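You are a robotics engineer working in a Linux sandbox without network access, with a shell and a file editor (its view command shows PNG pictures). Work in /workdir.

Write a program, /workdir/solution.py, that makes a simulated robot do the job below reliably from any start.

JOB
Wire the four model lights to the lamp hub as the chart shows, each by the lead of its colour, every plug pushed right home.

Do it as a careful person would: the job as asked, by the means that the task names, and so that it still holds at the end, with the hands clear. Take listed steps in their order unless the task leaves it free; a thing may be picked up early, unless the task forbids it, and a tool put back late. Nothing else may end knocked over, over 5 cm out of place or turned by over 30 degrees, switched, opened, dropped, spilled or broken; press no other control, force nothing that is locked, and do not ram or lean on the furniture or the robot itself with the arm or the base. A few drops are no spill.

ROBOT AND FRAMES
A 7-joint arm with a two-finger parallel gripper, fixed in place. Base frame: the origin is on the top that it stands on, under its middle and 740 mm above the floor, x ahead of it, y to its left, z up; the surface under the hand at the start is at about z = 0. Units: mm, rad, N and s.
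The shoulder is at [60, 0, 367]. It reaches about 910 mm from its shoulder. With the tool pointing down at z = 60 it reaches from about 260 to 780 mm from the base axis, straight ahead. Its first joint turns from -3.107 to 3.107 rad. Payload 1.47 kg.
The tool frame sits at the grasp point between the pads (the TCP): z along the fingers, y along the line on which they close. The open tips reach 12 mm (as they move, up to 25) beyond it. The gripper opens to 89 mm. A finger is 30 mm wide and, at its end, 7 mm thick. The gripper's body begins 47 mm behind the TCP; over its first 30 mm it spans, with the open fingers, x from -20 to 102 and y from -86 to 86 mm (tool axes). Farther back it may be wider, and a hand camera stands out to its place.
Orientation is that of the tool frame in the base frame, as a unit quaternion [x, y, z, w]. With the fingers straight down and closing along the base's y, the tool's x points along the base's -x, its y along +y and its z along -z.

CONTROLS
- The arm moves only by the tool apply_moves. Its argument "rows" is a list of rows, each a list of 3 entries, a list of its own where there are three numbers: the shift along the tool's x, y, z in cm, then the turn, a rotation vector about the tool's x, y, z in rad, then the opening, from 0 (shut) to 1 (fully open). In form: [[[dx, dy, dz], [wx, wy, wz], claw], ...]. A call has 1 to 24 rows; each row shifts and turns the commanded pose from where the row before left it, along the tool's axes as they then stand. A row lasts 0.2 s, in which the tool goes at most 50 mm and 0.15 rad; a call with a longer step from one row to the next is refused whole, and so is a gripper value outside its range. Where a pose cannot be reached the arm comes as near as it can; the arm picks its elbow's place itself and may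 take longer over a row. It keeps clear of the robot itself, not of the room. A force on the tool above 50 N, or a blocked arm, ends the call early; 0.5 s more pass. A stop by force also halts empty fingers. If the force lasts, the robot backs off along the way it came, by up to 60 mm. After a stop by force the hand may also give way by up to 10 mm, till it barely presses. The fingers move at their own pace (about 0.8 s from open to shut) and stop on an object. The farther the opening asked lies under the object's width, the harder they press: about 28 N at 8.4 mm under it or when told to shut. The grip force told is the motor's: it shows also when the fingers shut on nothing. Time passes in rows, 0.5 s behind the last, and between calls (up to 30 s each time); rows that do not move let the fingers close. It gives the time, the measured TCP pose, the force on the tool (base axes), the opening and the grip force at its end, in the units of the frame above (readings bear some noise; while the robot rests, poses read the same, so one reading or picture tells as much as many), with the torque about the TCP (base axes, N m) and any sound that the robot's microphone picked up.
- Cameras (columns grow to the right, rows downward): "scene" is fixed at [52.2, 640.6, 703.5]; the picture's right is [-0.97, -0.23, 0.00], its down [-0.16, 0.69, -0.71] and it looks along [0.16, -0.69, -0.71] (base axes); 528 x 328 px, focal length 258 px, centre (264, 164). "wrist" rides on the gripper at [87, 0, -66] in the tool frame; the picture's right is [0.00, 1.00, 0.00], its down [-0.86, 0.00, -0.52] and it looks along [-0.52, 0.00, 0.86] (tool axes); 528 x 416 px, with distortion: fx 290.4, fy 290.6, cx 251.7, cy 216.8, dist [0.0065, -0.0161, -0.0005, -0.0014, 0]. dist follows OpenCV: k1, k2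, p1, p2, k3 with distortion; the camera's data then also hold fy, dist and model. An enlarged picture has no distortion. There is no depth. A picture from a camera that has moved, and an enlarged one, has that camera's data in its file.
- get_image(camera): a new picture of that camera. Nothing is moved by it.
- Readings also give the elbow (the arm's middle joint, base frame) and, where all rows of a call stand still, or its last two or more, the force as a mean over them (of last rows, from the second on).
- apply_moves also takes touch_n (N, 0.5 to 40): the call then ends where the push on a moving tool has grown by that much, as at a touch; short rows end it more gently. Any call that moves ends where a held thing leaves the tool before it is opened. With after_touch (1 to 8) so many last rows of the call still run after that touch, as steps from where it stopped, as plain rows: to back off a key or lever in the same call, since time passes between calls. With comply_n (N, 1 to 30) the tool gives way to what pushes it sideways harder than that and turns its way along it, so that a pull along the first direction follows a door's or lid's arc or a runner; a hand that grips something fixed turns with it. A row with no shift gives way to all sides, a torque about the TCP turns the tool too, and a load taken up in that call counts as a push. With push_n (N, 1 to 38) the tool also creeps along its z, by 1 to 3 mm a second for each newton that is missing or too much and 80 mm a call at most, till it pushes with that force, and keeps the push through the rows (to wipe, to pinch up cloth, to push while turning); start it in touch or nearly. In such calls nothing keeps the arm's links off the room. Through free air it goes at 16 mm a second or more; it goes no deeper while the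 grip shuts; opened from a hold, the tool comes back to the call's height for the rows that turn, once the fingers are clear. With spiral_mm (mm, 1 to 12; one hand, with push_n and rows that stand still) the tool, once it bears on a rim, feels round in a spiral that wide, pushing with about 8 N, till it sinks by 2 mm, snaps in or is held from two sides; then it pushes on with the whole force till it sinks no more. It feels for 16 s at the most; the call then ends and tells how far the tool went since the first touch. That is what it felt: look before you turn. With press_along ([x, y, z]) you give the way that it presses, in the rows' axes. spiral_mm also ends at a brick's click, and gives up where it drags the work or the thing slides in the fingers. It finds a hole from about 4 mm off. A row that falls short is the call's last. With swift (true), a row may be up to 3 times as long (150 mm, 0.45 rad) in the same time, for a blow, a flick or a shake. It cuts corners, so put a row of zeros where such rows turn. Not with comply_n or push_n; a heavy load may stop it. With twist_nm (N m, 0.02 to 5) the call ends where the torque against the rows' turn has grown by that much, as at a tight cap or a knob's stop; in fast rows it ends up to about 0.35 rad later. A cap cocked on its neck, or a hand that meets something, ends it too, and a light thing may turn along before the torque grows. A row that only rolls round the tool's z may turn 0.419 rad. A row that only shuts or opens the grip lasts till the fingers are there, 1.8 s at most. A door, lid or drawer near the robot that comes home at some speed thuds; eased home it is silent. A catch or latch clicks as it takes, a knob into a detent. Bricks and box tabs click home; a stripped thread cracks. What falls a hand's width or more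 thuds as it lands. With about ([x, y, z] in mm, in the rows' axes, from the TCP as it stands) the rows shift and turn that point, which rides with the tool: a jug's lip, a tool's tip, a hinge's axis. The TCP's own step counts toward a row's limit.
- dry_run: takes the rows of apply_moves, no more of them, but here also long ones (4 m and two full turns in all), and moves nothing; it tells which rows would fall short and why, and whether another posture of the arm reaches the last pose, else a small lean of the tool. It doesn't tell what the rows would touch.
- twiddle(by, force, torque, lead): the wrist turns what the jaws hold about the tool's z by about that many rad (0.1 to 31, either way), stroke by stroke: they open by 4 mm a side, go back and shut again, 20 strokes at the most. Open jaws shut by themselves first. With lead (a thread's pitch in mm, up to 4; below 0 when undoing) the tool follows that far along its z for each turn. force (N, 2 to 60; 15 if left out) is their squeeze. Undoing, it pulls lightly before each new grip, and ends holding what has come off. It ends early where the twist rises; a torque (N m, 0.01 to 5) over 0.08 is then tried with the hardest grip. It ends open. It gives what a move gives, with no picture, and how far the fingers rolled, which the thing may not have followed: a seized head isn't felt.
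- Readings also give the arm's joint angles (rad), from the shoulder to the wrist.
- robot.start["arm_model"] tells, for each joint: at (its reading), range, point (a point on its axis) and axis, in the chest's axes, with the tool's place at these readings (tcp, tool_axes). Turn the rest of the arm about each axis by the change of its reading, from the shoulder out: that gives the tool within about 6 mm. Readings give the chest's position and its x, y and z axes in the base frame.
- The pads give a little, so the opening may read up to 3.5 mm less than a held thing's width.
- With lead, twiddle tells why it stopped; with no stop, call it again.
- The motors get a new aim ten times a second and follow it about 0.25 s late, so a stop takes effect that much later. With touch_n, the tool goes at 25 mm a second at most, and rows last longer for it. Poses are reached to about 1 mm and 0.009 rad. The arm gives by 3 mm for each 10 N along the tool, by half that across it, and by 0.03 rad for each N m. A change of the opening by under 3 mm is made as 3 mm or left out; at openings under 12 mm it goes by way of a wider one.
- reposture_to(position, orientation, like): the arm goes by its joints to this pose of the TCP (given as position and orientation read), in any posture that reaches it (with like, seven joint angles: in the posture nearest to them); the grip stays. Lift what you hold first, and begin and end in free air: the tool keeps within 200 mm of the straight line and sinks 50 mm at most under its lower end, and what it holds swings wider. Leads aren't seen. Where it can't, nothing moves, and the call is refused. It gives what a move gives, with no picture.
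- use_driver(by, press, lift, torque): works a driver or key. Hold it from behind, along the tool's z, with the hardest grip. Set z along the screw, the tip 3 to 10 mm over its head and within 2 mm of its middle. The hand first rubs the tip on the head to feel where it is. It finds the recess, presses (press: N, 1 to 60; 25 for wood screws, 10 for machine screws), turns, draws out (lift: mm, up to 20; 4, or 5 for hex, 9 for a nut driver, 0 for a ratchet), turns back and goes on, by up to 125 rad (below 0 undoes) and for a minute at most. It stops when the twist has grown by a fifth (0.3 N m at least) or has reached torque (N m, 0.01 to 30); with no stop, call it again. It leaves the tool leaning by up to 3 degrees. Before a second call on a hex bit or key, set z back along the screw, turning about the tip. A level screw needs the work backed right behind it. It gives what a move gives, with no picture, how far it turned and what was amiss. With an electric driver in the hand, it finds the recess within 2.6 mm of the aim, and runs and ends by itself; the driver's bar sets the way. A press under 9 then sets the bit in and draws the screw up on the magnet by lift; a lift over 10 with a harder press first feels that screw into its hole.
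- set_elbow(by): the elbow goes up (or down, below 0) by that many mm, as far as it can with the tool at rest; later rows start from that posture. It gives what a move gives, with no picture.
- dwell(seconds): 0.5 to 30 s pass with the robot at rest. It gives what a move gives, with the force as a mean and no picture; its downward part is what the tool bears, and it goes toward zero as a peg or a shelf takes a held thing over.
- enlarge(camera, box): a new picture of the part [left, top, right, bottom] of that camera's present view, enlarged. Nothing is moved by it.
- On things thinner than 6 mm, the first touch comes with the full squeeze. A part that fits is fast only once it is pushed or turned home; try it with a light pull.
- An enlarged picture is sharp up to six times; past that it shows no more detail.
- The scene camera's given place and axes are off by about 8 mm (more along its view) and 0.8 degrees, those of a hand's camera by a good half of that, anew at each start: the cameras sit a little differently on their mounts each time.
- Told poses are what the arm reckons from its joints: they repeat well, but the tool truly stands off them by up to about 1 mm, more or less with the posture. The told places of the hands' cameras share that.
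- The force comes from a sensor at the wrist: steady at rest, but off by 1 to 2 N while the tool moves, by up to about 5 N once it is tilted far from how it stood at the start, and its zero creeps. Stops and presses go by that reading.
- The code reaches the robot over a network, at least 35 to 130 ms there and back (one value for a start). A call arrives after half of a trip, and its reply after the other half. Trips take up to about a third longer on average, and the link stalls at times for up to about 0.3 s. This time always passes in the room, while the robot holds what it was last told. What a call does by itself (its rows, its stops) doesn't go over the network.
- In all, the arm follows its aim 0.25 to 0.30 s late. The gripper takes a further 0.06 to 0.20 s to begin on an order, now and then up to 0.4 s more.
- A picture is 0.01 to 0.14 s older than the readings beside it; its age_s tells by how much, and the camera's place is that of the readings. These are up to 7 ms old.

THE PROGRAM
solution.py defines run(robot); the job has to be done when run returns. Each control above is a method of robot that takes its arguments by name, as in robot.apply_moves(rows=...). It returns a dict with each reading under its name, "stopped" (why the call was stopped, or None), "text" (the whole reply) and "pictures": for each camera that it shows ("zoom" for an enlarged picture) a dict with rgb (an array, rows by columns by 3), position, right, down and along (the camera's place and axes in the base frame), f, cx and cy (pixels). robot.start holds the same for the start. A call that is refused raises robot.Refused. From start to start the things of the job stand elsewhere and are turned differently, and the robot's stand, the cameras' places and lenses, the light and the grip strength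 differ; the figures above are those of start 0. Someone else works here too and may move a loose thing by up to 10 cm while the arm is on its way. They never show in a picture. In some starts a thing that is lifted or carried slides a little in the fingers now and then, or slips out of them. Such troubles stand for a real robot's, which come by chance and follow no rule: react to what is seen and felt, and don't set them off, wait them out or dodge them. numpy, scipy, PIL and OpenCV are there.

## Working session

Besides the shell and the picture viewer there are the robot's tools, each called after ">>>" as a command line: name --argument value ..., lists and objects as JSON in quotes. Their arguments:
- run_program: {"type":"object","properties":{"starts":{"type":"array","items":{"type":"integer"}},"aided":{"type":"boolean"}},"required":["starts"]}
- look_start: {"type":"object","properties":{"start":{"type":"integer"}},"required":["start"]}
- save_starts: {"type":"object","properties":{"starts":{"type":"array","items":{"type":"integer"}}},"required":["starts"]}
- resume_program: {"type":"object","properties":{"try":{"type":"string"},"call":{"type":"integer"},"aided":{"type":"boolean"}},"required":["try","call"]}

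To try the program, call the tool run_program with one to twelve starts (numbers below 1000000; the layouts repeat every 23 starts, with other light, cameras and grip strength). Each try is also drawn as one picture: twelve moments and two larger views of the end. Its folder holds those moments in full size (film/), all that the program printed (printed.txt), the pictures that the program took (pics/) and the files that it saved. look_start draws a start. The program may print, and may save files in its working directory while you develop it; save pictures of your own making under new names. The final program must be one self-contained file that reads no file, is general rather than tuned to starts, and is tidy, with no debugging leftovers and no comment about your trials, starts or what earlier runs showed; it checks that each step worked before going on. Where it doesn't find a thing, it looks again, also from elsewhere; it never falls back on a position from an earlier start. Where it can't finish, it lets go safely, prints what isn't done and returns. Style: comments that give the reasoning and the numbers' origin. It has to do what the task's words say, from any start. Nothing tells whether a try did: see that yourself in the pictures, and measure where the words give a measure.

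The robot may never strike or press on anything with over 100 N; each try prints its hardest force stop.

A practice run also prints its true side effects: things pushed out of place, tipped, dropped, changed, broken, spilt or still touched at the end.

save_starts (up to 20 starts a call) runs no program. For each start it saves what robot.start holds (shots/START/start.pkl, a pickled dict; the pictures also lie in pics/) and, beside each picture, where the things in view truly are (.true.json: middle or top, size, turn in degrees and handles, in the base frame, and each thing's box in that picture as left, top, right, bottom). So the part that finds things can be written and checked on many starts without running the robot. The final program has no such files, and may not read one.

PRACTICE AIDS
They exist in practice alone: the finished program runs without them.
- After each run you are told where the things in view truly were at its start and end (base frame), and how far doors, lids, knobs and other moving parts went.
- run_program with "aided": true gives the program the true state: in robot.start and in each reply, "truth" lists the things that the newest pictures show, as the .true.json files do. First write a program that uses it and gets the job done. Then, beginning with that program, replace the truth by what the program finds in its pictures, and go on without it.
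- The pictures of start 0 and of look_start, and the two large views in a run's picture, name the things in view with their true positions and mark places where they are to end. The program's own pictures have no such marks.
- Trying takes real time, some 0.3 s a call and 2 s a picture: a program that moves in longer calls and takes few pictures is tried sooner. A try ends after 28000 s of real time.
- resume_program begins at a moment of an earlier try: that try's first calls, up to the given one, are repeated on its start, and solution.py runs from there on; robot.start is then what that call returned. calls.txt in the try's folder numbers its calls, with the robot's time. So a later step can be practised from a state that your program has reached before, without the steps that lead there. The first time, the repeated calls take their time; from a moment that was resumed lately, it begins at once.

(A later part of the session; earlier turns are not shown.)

```bash
cd /workdir && cat src/i_job.py
```

```text
# --------------------------------------------------------------------------
# The job
# --------------------------------------------------------------------------

STRADDLE = 24.0      # the opening for going over a plug
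PUSH = 25.0          # a plug begins to slide in the fingers at about 27 N
LOOSE = (15, 15, 15, 1, 0.2)             # a fit's spread for a plug that lies somewhere
RIGID = (0.05, 3, 10, 0.005, 0.002)      # ... and for one whose distance and lean are known


def high_view(arm, target, yaw, lean):
    """A pose at the safe height from which the camera looks at the target."""
    near, far = (arm.viewpoint(target, distance, yaw, lean) for distance in (0, 1))
    return arm.viewpoint(target, (HIGH - near[2]) / (far[2] - near[2]), yaw, lean)


def find_row(arm):
    """Look down on the table from several places until the hub and the lights beside it are seen."""
    for azimuth, radius in ((20, 500), (0, 450), (50, 500), (-30, 500), (85, 450), (-65, 450)):
        try:
            arm.fly(arm.viewpoint(radius * heading(azimuth * DEG), 600, (azimuth + 90) * DEG, CAMERA_TILT))
        except Trouble:
            continue
        picture = arm.look()
        arm.gains = grey_gains(picture.data["rgb"])
        picture = Picture(picture.data, arm.mount, arm.gains)
        ports = find_ports(picture)
        if ports is not None:
            square = np.cross(unit(ports[-1] - ports[0]), UP)
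            counts = [len(find_lights(picture, side * square)) for side in (1, -1)]
            if counts[0] != counts[1]:
                yield ports.mean(0), square if counts[0] > counts[1] else -square


def survey(arm, hub, front):
    """Measure the sockets and the camera's mounting, and read the chart.
    Gives the bench, and for each port its lead's hue and the number of its light's socket."""
    yaw, right = bearing(front), np.cross(UP, front)
    arm.fly(high_view(arm, hub + 20 * front, yaw, CAMERA_TILT))
    pictures = [arm.look()]
    ports, lights = find_ports(pictures[0]), find_lights(pictures[0], front)
    if ports is None or len(lights) != len(ports):
        raise Trouble("not all the sockets are in view")
    sockets = np.array([*sorted(ports, key=right.dot), *sorted(lights, key=right.dot)])
    labels = [arm.look(socket + 10 * front, 45) for socket in sockets[4:]]
    # Turns about two axes tell the camera's offset from the sockets' places.
    for turn, lean in ((0, 0), (50, 20), (0, -15), (-90, 5), (180, 31), (180, 55)):
        pose = high_view(arm, hub, yaw + turn * DEG, lean * DEG)
        if len(arm.chain.postures(pose)):
            arm.fly(pose)
            pictures.append(arm.look())
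    arm.mount, sockets = calibrate(pictures + labels, sockets, arm.mount)
    bench = Bench(sockets, heading(bearing(sockets[3] - sockets[0]) - np.pi / 2))
    names = [label_print(picture, socket, bench.front) for picture, socket in zip(labels, sockets[4:])]
    arm.fly(arm.viewpoint(bench.spot(0, -170, 220), 430, yaw, -14 * DEG))
    hues, lights = read_chart(arm.look(bench.spot(np.array([-330, 330]), -160, 130)), bench.hub, bench.front, names)
    return bench, hues, 4 + lights


class Hand:
    """Takes, moves and inserts single plugs."""

    def __init__(self, arm, bench):
        self.arm, self.bench = arm, bench
        self.aim_error = 0.0      # along the camera's view, as felt at the last sockets
        self.way_back = []        # poses that lead a held plug back to where it lay

    def holding(self):
        return self.arm.opening == 0 and self.arm.width > 4

    def carry(self, *waypoints):
        """Move a held plug, slowly enough to stop if its cord catches."""
        for pose in waypoints:
            self.way_back.append(self.arm.pose)
            self.arm.go(pose, step=25, touch_n=8)
            if not self.holding():
                raise Trouble("the plug slipped out of the fingers")

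    def withdraw(self):
        """Part the fingers, draw back along them and rise toward the open middle of the table."""
        arm = self.arm
        arm.grip(STRADDLE)
        back = shifted(arm.pose, -30 * arm.axes[:, 2] + 10 * UP)
        high = np.r_[at_height((back[:3] + self.bench.spot(0, 100)) / 2, HIGH), back[3], back[4] / 2]
        with contextlib.suppress(Trouble):
            arm.go(back, step=15)
            arm.go(shifted(back, 70 * UP), high)

    def give_up(self):
        """Put a held plug back where it lay, and get clear."""
        arm = self.arm
        if self.holding():
            for pose in [*self.way_back[:0:-1], shifted(self.way_back[0], 10 * UP)]:
                with contextlib.suppress(Trouble):
                    arm.move(pose, step=25)
            with contextlib.suppress(Trouble):
                arm.move(self.way_back[0], step=2, touch_n=3)
        if arm.tcp[2] < HIGH - 5:
            self.withdraw()

    # ---- from the table

    def approach(self, hue, plug, posture, flip, near_pose):
        """Come down on a plug and measure it from two places; `near_pose` gives the second from its pose.
        Gives the plug and the share of its outline that was seen."""
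        arm, pictures, middles = self.arm, [], []
        arm.grip(STRADDLE)
        arm.fly(high_over(from_above(plug, flip)), posture)
        for place in (lambda p: shifted(from_above(p, flip), 140 * UP), near_pose):
            arm.go(place(plug))
            middle = along_plug(plug, -BODY_LENGTH / 2)
            pictures.append(arm.look(middle, 45))
            # Someone may have moved the lead while the arm was on its way.
            found = [p for p in spot_plugs(pictures[-1], hue, middle, 55) if abs(wrapped(p[3] - plug[3])) < 0.5]
            if not found:
                raise Trouble("the plug is no longer where it was")
            guess = min(found, key=lambda p: np.linalg.norm(p[:2] - plug[:2]))
            guess[3] = plug[3] + wrapped(guess[3] - plug[3])
            plug, _ = fit_plug(pictures[-1:], hue, guess, (0.5, 15, 15, 1, 0.02))
            middles.append(along_plug(plug, -BODY_LENGTH / 2))
        crossing = least_squares(lambda place: np.concatenate(
            [p.project(place) - p.project(m) for p, m in zip(pictures, middles)]), middles[-1]).x
        plug, share = fit_plug(pictures, hue, shifted(plug, crossing - middles[-1]), LOOSE)
        log("found", plug[:3].round(1), np.degrees(plug[3:]).round(), round(share, 2))
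        return plug, share

    def lies_flat(self, plug, within):
        return abs(plug[2] - self.bench.table - PLUG_HALF) < within and abs(plug[4] - LYING) < 9 * DEG

    def flat(self, plug):
        return np.array([*plug[:2], self.bench.table + PLUG_HALF, plug[3], LYING])

    def move_plug(self, hue, plug, posture, flip, goal):
        """Take a plug from above and set it down in another pose."""
        arm = self.arm
        plug, share = self.approach(hue, plug, posture, flip, lambda p: shifted(from_above(p, flip), 60 * UP))
        if share < 0.25 or not -5 < plug[2] < 80:
            raise Trouble("the plug is not clearly seen")
        if self.lies_flat(plug, 5):
            plug = self.flat(plug)
        # By the body; if something is in the way there, by the boot.
        for back, least, most in ((BODY_LENGTH / 2, 10.5, 14.5), (BODY_LENGTH + 17, 4, 10)):
            grasp = from_above(plug, flip, back)
            arm.go(shifted(grasp, 18 * UP))
            if arm.move(grasp, step=3, touch_n=4) or arm.tcp[2] < grasp[2] + 2.5:
                arm.grip(0)
                if least < arm.width < most:
                    break
                arm.grip(STRADDLE)
            log("blocked", back, arm.width, (arm.tcp - grasp[:3]).round(1))
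            arm.go(shifted(arm.pose, 18 * UP))
        else:
            raise Trouble("the fingers did not get hold of the plug")
        self.way_back = [arm.pose]
        down = from_above(goal, flip, back)
        self.carry(*way_to_move(self.bench, arm.pose, down))
        self.way_back = [down]
        arm.move(shifted(down, -3 * UP), step=2, touch_n=2)
        self.withdraw()

    def take(self, hue, plug, posture, lean):
        """Grip a lying plug with the hand leaning over it; gives the hold."""
        arm = self.arm
        plug, share = self.approach(hue, plug, posture, 0, lambda p: leaning_over(p, lean, 41))
        if share < 0.5 or not self.lies_flat(plug, 4.5):
            raise Trouble("the plug is not seen to lie flat on the table")
        if not arm.move(leaning_over(self.flat(plug), lean, 18), leaning_over(self.flat(plug), lean, 6),
                        step=8, touch_n=4):
            raise Trouble("a finger came down on something")
        # The table, felt with the heel, tells the plug's distance better than a picture does.
        if arm.move(leaning_over(self.flat(plug), lean, -4), step=0.8, touch_n=2):
            raise Trouble("the table was not felt")
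        table = (arm.tcp + arm.axes @ HEEL)[2]
        if table > self.bench.table + 2.6:      # the heel stands on a cord, and can grip above it
            table -= 2 * CORD_RADIUS
        arm.go(shifted(arm.pose, 1.0 * UP))
        arm.grip(0)
        self.way_back = [arm.pose]
        if not 10.5 < arm.width < 14.5:
            raise Trouble(f"the fingers shut to {arm.width:.1f} mm, not on a plug")
        # The fingers have centred the plug; it may have slid along between them.
        middle = arm.tcp + (plug[:3] - arm.tcp) @ heading(arm.yaw) * heading(arm.yaw)
        guess = np.r_[middle[:2], table + PLUG_HALF, arm.yaw, LYING]
        picture = arm.look(along_plug(guess, -BODY_LENGTH / 2), 28)
        plug, share = max((fit_plug([picture], hue, shifted(guess, slide * heading(arm.yaw)), RIGID)
                           for slide in (0, -5, 5)), key=lambda fit: fit[1])
        hold = hold_of(arm.pose, plug)
        log("hold", round(table, 1), arm.width, (tool_axes(guess).T @ (plug[:3] - guess[:3])).round(1), hold[0].round(1), np.degrees(hold[1]).round(1), round(share, 2))
        if share < 0.5 or not well_held(hold):
            raise Trouble("the plug is badly held")
        return hold

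    # ---- into the socket

    def sight(self, hue, number, hold, yaw):
        """Come down toward a socket, measuring it and the held plug with the same camera pose,
        so that the arm's and the camera's errors drop out.  Gives the socket and the hold."""
        arm, socket, sightings = self.arm, self.bench.sockets[number], []
        for height in (80, 45, 20):
            self.carry(pose_with(hold[0], socket + height * UP, yaw, -hold[1]))
            held = np.r_[arm.tcp + arm.axes @ hold[0], arm.yaw, arm.pose[4] + hold[1]]
            picture = arm.look(socket, 20) if height > 20 else arm.look([socket, along_plug(held, -32)], 12)
            pixel = socket_pixel(picture, socket, number < 4, 6)
            if pixel is not None:
                sightings.append((picture, pixel))
        # The survey, good to a millimetre or two, stands in for views that a cord spoils.
        found = least_squares(lambda place: np.concatenate(
            [(p.project(place) - pixel) / p.scale(place) / 0.15 for p, pixel in sightings] + [place - socket]), socket).x
        plug, share = fit_plug([picture], hue, held, RIGID)
        log("sight", (found - socket).round(1), len(sightings), (tool_axes(held).T @ (plug[:3] - held[:3])).round(1), round(share, 2))
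        if share < 0.6 or abs(plug[2] - held[2]) > 1.2:      # it has slid in the fingers
            plug, share = fit_plug([picture], hue, held, (2, 1, 5, 0.01, 0.05), (8, 4, 2.5, 1.5, 1))
            log("SLID", (tool_axes(held).T @ (plug[:3] - held[:3])).round(1), np.degrees(plug[4]).round(1), round(share, 2))
        hold = hold_of(arm.pose, plug)
        if share < 0.5 or not well_held(hold):
            raise Trouble("the plug has shifted in the fingers")
        return found, hold

    def press(self, travel, most):
        """Push straight down until a plug snaps home, `travel` mm from here, or the push is `most` N.
        Gives whether the pin is in the hole, and whether it snapped.

        Under load the arm gives sideways, by half as much as upward, and would jam the pin:
        so every step also steers against the side force (the arm gives about 0.6 mm for each
        newton) and against the tilt."""
        arm, trace = self.arm, []
        rest, start, straight = arm.force, arm.tcp, arm.axes
        shifts, tilts, side, touched, snapped, entered = np.zeros(3), np.zeros(3), np.zeros(3), None, False, True
        for _ in range(40):
            shift, tilt = side - 2 * UP, 0.7 * rotation_vector(straight @ arm.axes.T)
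            arm.nudge(shift, tilt)
            shifts, tilts = shifts + shift, tilts + tilt
            force, gap = arm.force - rest, travel + (arm.tcp - start)[2]
            side = 0.6 * at_height(force, 0) * (force[2] > 1.5)
            trace.append("%.1f:%.0f/%.0f%s" % (gap, force[2], np.hypot(*force[:2]), "S" * ("snap" in arm.reply["text"])))
            if touched is None and force[2] > 2:
                touched = gap
            if force[2] > 13 and gap > PIN_LENGTH - 2 and touched - gap < 1.3:
                entered = False
            if not entered or snapped and (force[2] > 15 or gap < 0) or force[2] > most or gap < -5:
                break
            snapped |= "snap" in arm.reply["text"]      # one more step follows the snap
        log("press", *trace)
        snapped |= "snap" in arm.reply["text"]
        arm.nudge(arm.tcp - start - shifts, -tilts)      # unload, or the arm would jump when the fingers part
        return entered, snapped

    def insert(self, hue, number, tether, hold):
        """Bring a held plug to a socket and push it in; gives the socket's place and whether it snapped."""
        arm, bench = self.arm, self.bench
        socket = bench.sockets[number]
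        costs, _, yaws = plan_insertion(arm.chain, bench, arm.joints[None], arm.pose, hold, socket, tether)
        for yaw in yaws[costs < UNSAFE][:6]:
            way = way_to_socket(bench, arm.pose, hold, socket, tether, yaw)
            if arm.can_follow(way):
                break
            log("dry run refused", np.degrees(yaw).round())
        else:
            raise Trouble("no safe way to the socket was found")
        log("insert", costs[0].round(2), np.degrees([arm.yaw, yaw]).round())
        self.carry(*way[:-1])
        socket, hold = self.sight(hue, number, hold, yaw)
        # The hole takes the round pin from 1.3 mm off, and the picture is least sure along its view.
        for along, across in ((0, 0), (1.6, 0), (-1.6, 0), (3.2, 0), (-3.2, 0), (0.8, 1.5), (0.8, -1.5),
                              (-0.8, 1.5), (-0.8, -1.5), (4.8, 0), (-4.8, 0)):
            aim = socket + (self.aim_error + along) * heading(yaw) + across * heading(yaw + np.pi / 2)
            hover = pose_with(hold[0], aim + (PIN_LENGTH + 2.5) * UP, yaw, -hold[1])
            arm.go(shifted(arm.pose, max(hover[2] - arm.tcp[2], 0) * UP), hover, step=8)
            arm.go(hover)
            entered, snapped = self.press(PIN_LENGTH + 2.5, PUSH)
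            if entered:
                self.aim_error += 0.6 * along
                return socket, snapped
        raise Trouble("the pin did not find the hole")

    def see_home(self, hue, socket, snapped):
        """Let go of a plug in a socket and look whether it is right home; if not, push it there."""
        arm = self.arm
        yaw, lean = arm.pose[3:]
        for _ in range(3):
            arm.grip(STRADDLE)
            arm.go(shifted(arm.pose, -45 * arm.axes[:, 2]), step=15)
            picture = arm.look(socket + 15 * UP, 28)
            plug, share = max((fit_plug([picture], hue, np.r_[socket + gap * UP, yaw, 0], (0.3, 2, 10, 0.1, 0.03))
                               for gap in (0, 4.5)), key=lambda fit: fit[1])
            gap = plug[2] - socket[2]
            log("seated", (plug[:3] - socket).round(1), round(share, 2), snapped)
            if share < 0.5 and not snapped:
                raise Trouble("the plug does not stand in the socket")
            if gap < 1.5 and share >= 0.5 or snapped and (gap < 2.5 or share < 0.7):
                return
            # On the ledge round the boot the fingers can push harder than their grip holds.
            ledge = pose_with(TOE, at_height(plug, plug[2] + BODY_LENGTH + 3), yaw, lean)
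            arm.go(shifted(ledge, 20 * UP), ledge, step=10)
            arm.grip(2 * BOOT_RADII[0] + 0.5)
            _, snapped = self.press(min(gap, PIN_LENGTH - 5) + 3, 38)
            arm.go(shifted(arm.pose, 2 * UP))
        raise Trouble("the plug would not go home")


class Wiring:
    """Keeps track of the eight ends, and finds a plug for each."""

    def __init__(self, arm, bench, hues, lights):
        self.arm, self.bench, self.hues, self.lights = arm, bench, hues, lights
        self.hand = Hand(arm, bench)
        self.standing = set()      # sockets with a plug in them ...
        self.home = set()          # ... and those where it is right home
        # One lead is finished before the next is begun, so that the loose one lies on top of the others;
        # the inner lights go first, so that no finished lead lies over a light's empty socket.
        leads = np.argsort(np.linalg.norm(bench.sockets[lights] - bench.hub, axis=1))
        self.ends = [(lead, number) for lead in leads for number in (lead, lights[lead])]

    def views(self, ahead):
        """Pictures of the table from high up: from the middle, and as long as more are asked for, from the sides."""
        arm, bench = self.arm, self.bench
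        arm.grip(FULL_OPENING)
        for across, shift, turn in ((0, 0, 0), (0, -90, 0), (150, 0, -60), (-150, 0, 60), (0, -90, 180)):
            try:
                arm.fly(high_view(arm, bench.spot(across, ahead + shift, SOCKET_Z),
                                  bearing(bench.front) + turn * DEG, CAMERA_TILT))
            except Trouble:
                continue
            yield arm.look()

    def loose_plugs(self, picture, lead):
        """The lying plugs of a lead, each confirmed in an enlarged picture, and whether each lies free."""
        bench, hue, found = self.bench, self.hues[lead], []
        wanted = sum(n not in self.standing for n in (lead, self.lights[lead]))
        for guess in spot_plugs(picture, hue, bench.spot(0, 100, PLUG_HALF), 450):
            middle = along_plug(guess, -BODY_LENGTH / 2)
            seated = any(np.linalg.norm(np.cross(unit(middle - picture.eye), bench.sockets[n] + 15 * UP - picture.eye)) < 16
                         for n in self.standing)
            if seated or bench.ahead(middle) < -CHART_BEHIND or len(found) == wanted:
                continue
            close = self.arm.look(middle, 50)
            plug, share = fit_plug([close], hue, guess, (3, 15, 15, 1, 0.1))
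            if share > 0.5:
                beside = plane_grid(along_plug(plug, -24) - 3 * UP, 14, 21, 1, heading(plug[3]), heading(plug[3] + np.pi / 2))
                colours = close.sample(close.project(beside))
                layers = [lead_layer(colours, other) > 0.15 for other in self.hues]
                layers[lead][7:-7] = False      # the plug itself, seen from aslant
                crowding = np.any(layers, 0).mean()
                log("loose", plug[:3].round(), np.degrees(plug[3:]).round(), round(share, 2), round(crowding, 2))
                found.append((plug, crowding < 0.02))
        return found

    def litter(self, picture, plug, lead):
        """Points of the table covered by leads, except for the end that is about to be moved."""
        grid = plane_grid(self.bench.spot(0, 130, 3), 420, 130, 2, self.bench.right, self.bench.front)
        points = [self.bench.sockets]
        for n, hue in enumerate(self.hues):
            covered = grid[picture.sample(picture.project(grid), lead_layer(picture.rgb, hue)) > 0.08]
            if n == lead:
                covered = covered[np.linalg.norm(covered - along_plug(plug, -45), axis=1) > 60]
            points.append(covered)
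        return np.vstack(points)

    def fetch(self, lead, socket, tether, attempt):
        """Get a plug of the lead into the hand; gives the hold.  Every other attempt moves the plug first."""
        chain, bench, hue = self.arm.chain, self.bench, self.hues[lead]
        for moves in range(4):
            for picture in self.views(110):
                plugs = self.loose_plugs(picture, lead)
                if plugs:
                    break
            else:
                raise Trouble("no loose plug of the lead is in view")
            plans = [(*plan_taking(chain, bench, self.hand.flat(plug), socket, tether), plug) for plug, free in plugs
                     if free or moves > 1]
            cost, posture, lean, plug = min(plans, key=lambda plan: plan[0], default=(UNSAFE,) * 4)
            log("plan", np.array([p[0] for p in plans]).round(1), round(lean / DEG) if cost < UNSAFE else None)
            if cost < 6 + 2 * moves and (moves or attempt % 2 == 0):
                return self.hand.take(hue, self.hand.flat(plug), posture, lean)
            plug = sorted(plugs, key=lambda found: not found[1])[attempt // 2 % len(plugs)][0]
            litter = self.litter(picture, plug, lead)
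            self.hand.move_plug(hue, plug, *plan_moving(chain, bench, plug, litter, socket, tether))
        raise Trouble("the plug does not stay where the hand can lean over it")

    def plug_in(self, lead, number, attempt):
        hue, sockets = self.hues[lead], self.bench.sockets
        tether = next((sockets[n] for n in (lead, self.lights[lead]) if n in self.standing), None)
        socket, snapped = self.hand.insert(hue, number, tether, self.fetch(lead, sockets[number], tether, attempt))
        self.standing.add(number)
        self.bench.add(socket, 8, -8, 8, SOCKET_Z + BODY_LENGTH + BOOT_LENGTH)
        self.hand.see_home(hue, socket, snapped)
        self.home.add(number)
        self.hand.withdraw()

    def check(self):
        """Forget the sockets in which no view shows a plug of the right colour."""
        unseen = set(self.standing)
        for picture in self.views(20):
            for lead, number in self.ends:
                body = self.bench.sockets[number] + plane_grid(15 * UP, 3, 8, 1, self.bench.right, UP)
                seen = np.mean(lead_layer(picture.sample(picture.project(body)), self.hues[lead]) > 0.15)
                log("check", number, round(seen, 2))
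                if seen > 0.5:
                    unseen.discard(number)
            if not unseen:
                return
        self.standing -= unseen
        self.home -= unseen

    def wire(self):
        """Gives the ends that are not done.  One that fails twice waits till the others are out of its way."""
        for first in range(0, 8, 2):
            for lead, number in self.ends:
                for attempt in (first, first + 1):
                    if number not in self.standing:
                        checkpoint(self, lead, number)
                        try:
                            self.plug_in(lead, number, attempt)
                        except Trouble as trouble:
                            log("TROUBLE", lead, number, trouble)
                            self.arm.look()
                            self.hand.give_up()
            self.check()
            if len(self.standing) == len(self.ends):
                break
        return [end for end in self.ends if end[1] not in self.home]


def run(robot):
    arm = Arm(robot)
    for hub, front in find_row(arm):
        try:
            bench, hues, lights = survey(arm, hub, front)
        except Trouble as trouble:
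            print(f"Looking again: {trouble}.")
            continue
        save(arm, bench, hues, lights)
        for lead, number in Wiring(arm, bench, hues, lights).wire():
            print(f"Not done: the lead of port {lead + 1} is not home in {'the hub' if number == lead else 'its light'}.")
        return
    print("Not done: nothing is wired, as the hub, the lights and the chart were not all made out.")
```

```bash
cd /workdir && cat src/g_bench.py src/h_plan.py
```

```text
# --------------------------------------------------------------------------
# Room for the hand
# --------------------------------------------------------------------------

# Balls (x, y, z, radius) that cover the nearly shut hand, in the tool's axes.
HAND = np.array([(x, side * y, z, r) for x, y, z, r in (
    (10, 13, 20, 5), (-10, 13, 20, 5),                                     # finger tips
    (0, 16, -2, 12), (0, 26, -24, 15), (0, 48, -42, 18),                   # fingers and knuckles
    (0, 24, -72, 30), (0, 16, -112, 37), (-38, 0, -98, 20),                # body
    (90, 0, -80, 19), (60, 0, -102, 14),                                   # camera
    (0, 0, -160, 47), (0, 0, -205, 47), (0, 0, -250, 48),                  # wrist
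) for side in ((1, -1) if y else (1,))], float)
TIPS = 4
FOREARM_RADIUS = 55.0


class Bench:
    """The fixed things: sockets (the hub's first), and boxes round all that the hand must miss."""

    def __init__(self, sockets, front):
        self.sockets, self.front = sockets, front
        self.hub = sockets[:4].mean(0)
        self.right = np.cross(UP, front)
        self.table = self.hub[2] - SOCKET_Z
        self.boxes = []      # middle, half sizes, axes
        for middle, half in (((17, 42, 84), (128, 173, 16)), ((60, 0, 260), (65, 65, 160))):
            self.boxes.append((np.array(middle), half, np.eye(3)))      # the robot's plate and column
        self.add(self.hub, 95, -28, 43, SOCKET_Z)
        for socket in sockets[4:]:
            self.add(socket, 40, -83, 43, SOCKET_Z)
            self.add(socket, 24, -80, -40, 170)                         # the model on its base
        slope = np.cos(CHART_LEAN) * UP - np.sin(CHART_LEAN) * front
        face = np.cross(self.right, slope)
        self.boxes.append((self.spot(0, -CHART_BEHIND) + 140 * slope - 100 * face, (300, 145, 100),
                           np.column_stack([self.right, slope, face])))

    def add(self, place, half_width, back, ahead, height):
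        middle = at_height(place + (back + ahead) / 2 * self.front, self.table + height / 2)
        self.boxes.append((middle, (half_width, (ahead - back) / 2, height / 2),
                           np.column_stack([self.right, self.front, UP])))

    def spot(self, across, ahead, height=0.0):
        level = self.hub + np.multiply.outer(across, self.right) + np.multiply.outer(ahead, self.front)
        return level + (height - SOCKET_Z) * UP

    def ahead(self, point):
        return (point[..., :3] - self.hub) @ self.front

    def clearance(self, centres, radii):
        """The least gap between any of these balls and any box, for each set of balls."""
        gap = np.full(centres.shape[:-1], np.inf)
        for middle, half, axes in self.boxes:
            beyond = np.maximum(np.abs((centres - middle) @ axes) - half, 0)
            gap = np.minimum(gap, np.einsum("...i,...i", beyond, beyond))
        return (np.sqrt(gap) - radii).min(-1)

    def hand_clearance(self, poses):
        centres = poses[:, None, :3] + HAND[:, :3] @ tool_axes(poses).transpose(0, 2, 1)
        return self.clearance(centres[:, TIPS:], HAND[TIPS:, 3]).clip(
            None, 8 + self.clearance(centres[:, :TIPS], HAND[:TIPS, 3]))      # tips are meant to come close


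def shortfall(value, wanted):
    return np.maximum(1 - value / wanted, 0) ** 2


def rehearse(chain, bench, q, start, waypoints):
    """Follow a batch of paths as the controller would.  Gives the last postures and a risk:
    0 with room to spare everywhere, 1 at a touch or a joint's end, more beyond."""
    risk = np.zeros(len(q))
    for pose in in_steps(start, waypoints, 30, 0.18):
        before, length = q, 0.02 + np.linalg.norm((pose - start) / [LEVER, LEVER, LEVER, 1, 1], axis=-1)
        for _ in range(3):
            change, miss = chain.toward(q, pose)
            q = q + change
        _, _, points, axes = chain.forward(q)
        forearm = points[:, 5, None] - axes[:, 4, None] * np.array([0, 100, 200])[:, None]
        gap = np.minimum(bench.hand_clearance(np.broadcast_to(pose, (len(q), 5))),
                         bench.clearance(forearm, FOREARM_RADIUS))
        gap = np.minimum(gap, forearm[..., 2].min(1) - FOREARM_RADIUS - bench.table)
        whirl = np.abs(q - before).max(1) / length      # large near a singular posture
        risk = np.max([risk, shortfall(gap, 14), shortfall(chain.margin(q), 0.25), miss / 4,
                       (np.maximum(whirl - 2.5, 0) / 4) ** 2], 0)
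        start = pose
    return q, risk


# --------------------------------------------------------------------------
# Routes.  The ways take one pose or a batch of them.  A `tether` is the
# socket that holds the lead's other end, or None while that end is loose.
# --------------------------------------------------------------------------

# The hand's leans over a lying plug, with their costs.  More lean puts more of the pads on the
# plug; at 67 degrees the hand's body meets the table, and under 45 the camera meets it at the socket.
LEANS = {60 * DEG: 0.0, 52 * DEG: 0.8, 45 * DEG: 2.0}
TIP_MIDDLE = np.array([0.0, 0, 25])      # the end of the nearly shut fingers, in the tool's axes
HEEL = np.array([-15.0, 0, 25])          # its corner that is lowest over a lying plug
TOE = np.array([15.0, 0, 25])            # its corner that is lowest at the socket
TOE_CLEAR = 4.0                          # above the socket, when the plug is home
CARRY = 95.0                             # of a plug's front above the sockets: clear of seated plugs
ARC = 280.0                              # from its tether, a plug lifts all of a 440 mm cord, with slack to spare
UNSAFE = 100.0                           # the cost of a route that touches something or is out of reach


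def from_above(plug, flip=0.0, back=BODY_LENGTH / 2):
    """The upright hand across a plug, that far behind its front; `flip` is 0 or a half turn.
    The tips end 2 mm below the plug's axis, which keeps them above any cord that lies beside it."""
    return pose_with(TIP_MIDDLE - [0, 0, 2], along_plug(plug, -back), plug[..., 3] + flip, 0)


def leaning_over(plug, lean, clear=1.0):
    """The hand leaning back over a lying plug, with its heel that far above the table."""
    back = TOE_CLEAR + (TOE - HEEL)[0] * np.cos(lean)
    return pose_with(HEEL, along_plug(plug, -back) + (clear - PLUG_HALF) * UP, plug[..., 3], lean)


def high_over(pose):
    return np.array([*pose[:2], HIGH, pose[3], 0])


def hold_of(hand, plug):
    """How a plug sits in the hand: its front in the tool's axes, and its lean less the hand's."""
    return tool_axes(hand).T @ (plug[:3] - hand[:3]), plug[4] - hand[4]


def well_held(hold):
    """Whether a plug so held lies between the pads and can go home before the fingers meet the socket."""
    point, lean = hold
    toe, heel = (np.array([TOE, HEEL]) - point) @ tool_axes([0, 0, 0, 0, -lean])[2]
    return toe > 1.5 and heel < BODY_LENGTH + 2 and 20 * DEG < lean < 50 * DEG


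def way_to_move(bench, grasp, down):
    """From one place to another on the table; coming down forward lays the cord straight behind."""
    lift = (60 if bench.ahead(grasp) > 60 else 140) * UP      # the second clears the seated plugs' cords
    return [shifted(grasp, lift), shifted(down, lift - 30 * heading(down[..., 3])), shifted(down, 20 * UP)]


def way_to_socket(bench, hand, hold, socket, tether, yaw):
    """From leaning over a plug to holding it upright in a socket.  A first end stays low, so that
    the other is only dragged; a second end goes in an arc that lifts the cord over the seated plugs."""
    def aloft(place):
        rise = 0 if tether is None else ARC ** 2 - np.sum((place - tether)[:2] ** 2)
        return at_height(place, socket[2] + np.sqrt(max(rise, CARRY ** 2)))

    point, lean = hold
    start = hand[:3] + tool_axes(hand) @ point
    before = socket + 60 * unit(bench.front + unit(at_height(bench.hub - socket + 200 * bench.front, 0)))
    midway = (start + before) / 2 if tether is None else (tether + socket) / 2 + 50 * bench.front
    return [shifted(hand, 40 * UP), pose_with(point, aloft(start), hand[3], 10 * DEG),
            pose_with(point, aloft(midway), yaw, 0), pose_with(point, aloft(before), yaw, -lean),
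            pose_with(point, socket + CARRY * UP, yaw, -lean), pose_with(point, socket, yaw, -lean)]


def risk_cost(risk):
    return 4 * risk + UNSAFE * (risk > 1)


def turns(starts, ends):
    """All ways of turning from each start to each end, short of 250 degrees: which start, which end, how far."""
    short = wrapped(ends - np.reshape(starts, (-1, 1)))
    turn = np.stack([short, short - 2 * np.pi * np.sign(short)], -1)
    rows, cols, _ = np.nonzero(np.abs(turn) < 250 * DEG)
    return rows, cols, turn[np.abs(turn) < 250 * DEG]


def plan_insertion(chain, bench, q, hand, hold, socket, tether):
    """The ways on to a socket from some postures at one pose, the best first: cost, which posture, last yaw."""
    point, lean = hold
    yaws = bearing(bench.front) + np.arange(-90, 91, 10) * DEG
    room = bench.hand_clearance(pose_with(point, socket, yaws, -lean))
    rows, _, turn = turns(np.full(len(q), hand[3]), yaws[room > min(6, room.max() - 4)])
    yaw = hand[3] + turn
    _, risk = rehearse(chain, bench, q[rows], hand, way_to_socket(bench, hand, hold, socket, tether, yaw))
    # Turning twists the lead, which may throw its loose end about.  Leaning to the front keeps
    # the fingers out of the way of the neighbouring ports' cords.
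    cost = risk_cost(risk) + 0.3 * turn ** 2 + 0.6 * wrapped(yaw - bearing(bench.front)) ** 2
    order = np.argsort(cost)
    return cost[order], rows[order], yaw[order]


def plan_taking(chain, bench, plug, socket, tether):
    """The best way to take a lying plug for a socket: cost, the posture high over it, and the lean."""
    best, top = (UNSAFE, None, None), high_over(from_above(plug))
    postures = chain.postures(top)
    for lean, extra in LEANS.items():
        if len(postures) and extra < best[0]:
            grasp = leaning_over(plug, lean)
            q, risk = rehearse(chain, bench, postures, top,
                               [shifted(from_above(plug), 140 * UP), shifted(grasp, 40 * UP), grasp])
            if risk.min() <= 1:
                cost, rows, _ = plan_insertion(chain, bench, q, grasp, hold_of(grasp, plug), socket, tether)
                cost += extra + (risk_cost(risk) + 0.3 * np.abs(postures[:, 2]))[rows]
                if cost.min() < best[0]:
                    best = (cost.min(), postures[rows[cost.argmin()]], lean)
    return best


def open_places(bench, litter, plug, tether):
    """Poses in front of the row in which a plug could be set down, with their costs: a few for each yaw.
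    `litter` holds the points of the table where something lies."""
    across, ahead, yaw = (a.ravel() for a in np.meshgrid(
        np.arange(-260, 261, 20), np.arange(85, 206, 15), bearing(bench.front) + np.arange(18) * 20 * DEG))
    places = np.column_stack([bench.spot(across, ahead, PLUG_HALF), yaw, np.full(len(yaw), LYING)])
    tree = cKDTree(litter[:, :2])
    gap = np.min([tree.query(along_plug(places, d)[:, :2])[0] for d in (5, -15, -35)], 0)
    cost = 6 * shortfall(gap, 36) + np.linalg.norm(places[:, :3] - plug[:3], axis=1) / 300
    cost += 4 * shortfall(bench.hand_clearance(leaning_over(places, 52 * DEG)), 25)
    if tether is None:      # the lead's loop, 200 mm behind the plug, should stay on the table
        cost += np.maximum(bench.ahead(along_plug(places, -200)) - TABLE_AHEAD, 0) / 20
    else:      # the cord springs back unless it runs straight on into the plug, about 190 mm out
        away = places[:, :3] - tether
        cost += 2 * wrapped(bearing(away) - yaw) ** 2 + ((np.linalg.norm(away, axis=1) - 190) / 40) ** 2
    chosen = []
    for value in np.unique(yaw):
        left = np.flatnonzero(yaw == value)
        for _ in range(4):
            chosen.append(left[cost[left].argmin()])
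            left = left[np.linalg.norm(places[left, :2] - places[chosen[-1], :2], axis=1) > 55]
    return places[chosen], cost[chosen]


def plan_moving(chain, bench, plug, litter, socket, tether):
    """For a plug that lies badly: the posture high over it, the hand's flip, and a better pose for it."""
    places, costs = open_places(bench, litter, plug, tether)
    moves = []
    for flip in (0, np.pi):
        grasp = from_above(plug, flip)
        postures = chain.postures(high_over(grasp))
        if len(postures):
            low, risk = rehearse(chain, bench, postures, high_over(grasp), [grasp])
            rows, cols, turn = turns(np.full(len(postures), plug[3]), places[:, 3])
            goals = np.column_stack([places[cols, :3], plug[3] + turn, places[cols, 4]])
            _, more = rehearse(chain, bench, low[rows], grasp, way_to_move(bench, grasp, from_above(goals, flip)))
            cost = (costs[cols] + 0.25 * turn ** 2 + risk_cost(np.maximum(risk[rows], more))
                    + 0.3 * np.abs(postures[rows, 2]))
            moves += zip(cost, cols, postures[rows], [flip] * len(rows), goals)
    best, tried = (UNSAFE, None), set()
    for cost, place, posture, flip, goal in sorted(moves, key=lambda move: move[0]):
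        if place not in tried and cost < best[0] - 1:
            tried.add(place)
            # Even a pose from which the plug cannot be taken yet is worth having, out in the open.
            cost += min(plan_taking(chain, bench, goal, socket, tether)[0], 15)
            if cost < best[0]:
                best = (cost, (posture, flip, goal))
    if best[1] is None:
        raise Trouble("no safe way to move a plug was found")
    log("moving", round(best[0], 2), len(tried), best[1][1], best[1][2][:2].round(), np.degrees([plug[3], best[1][2][3]]).round())
    return best[1]
```

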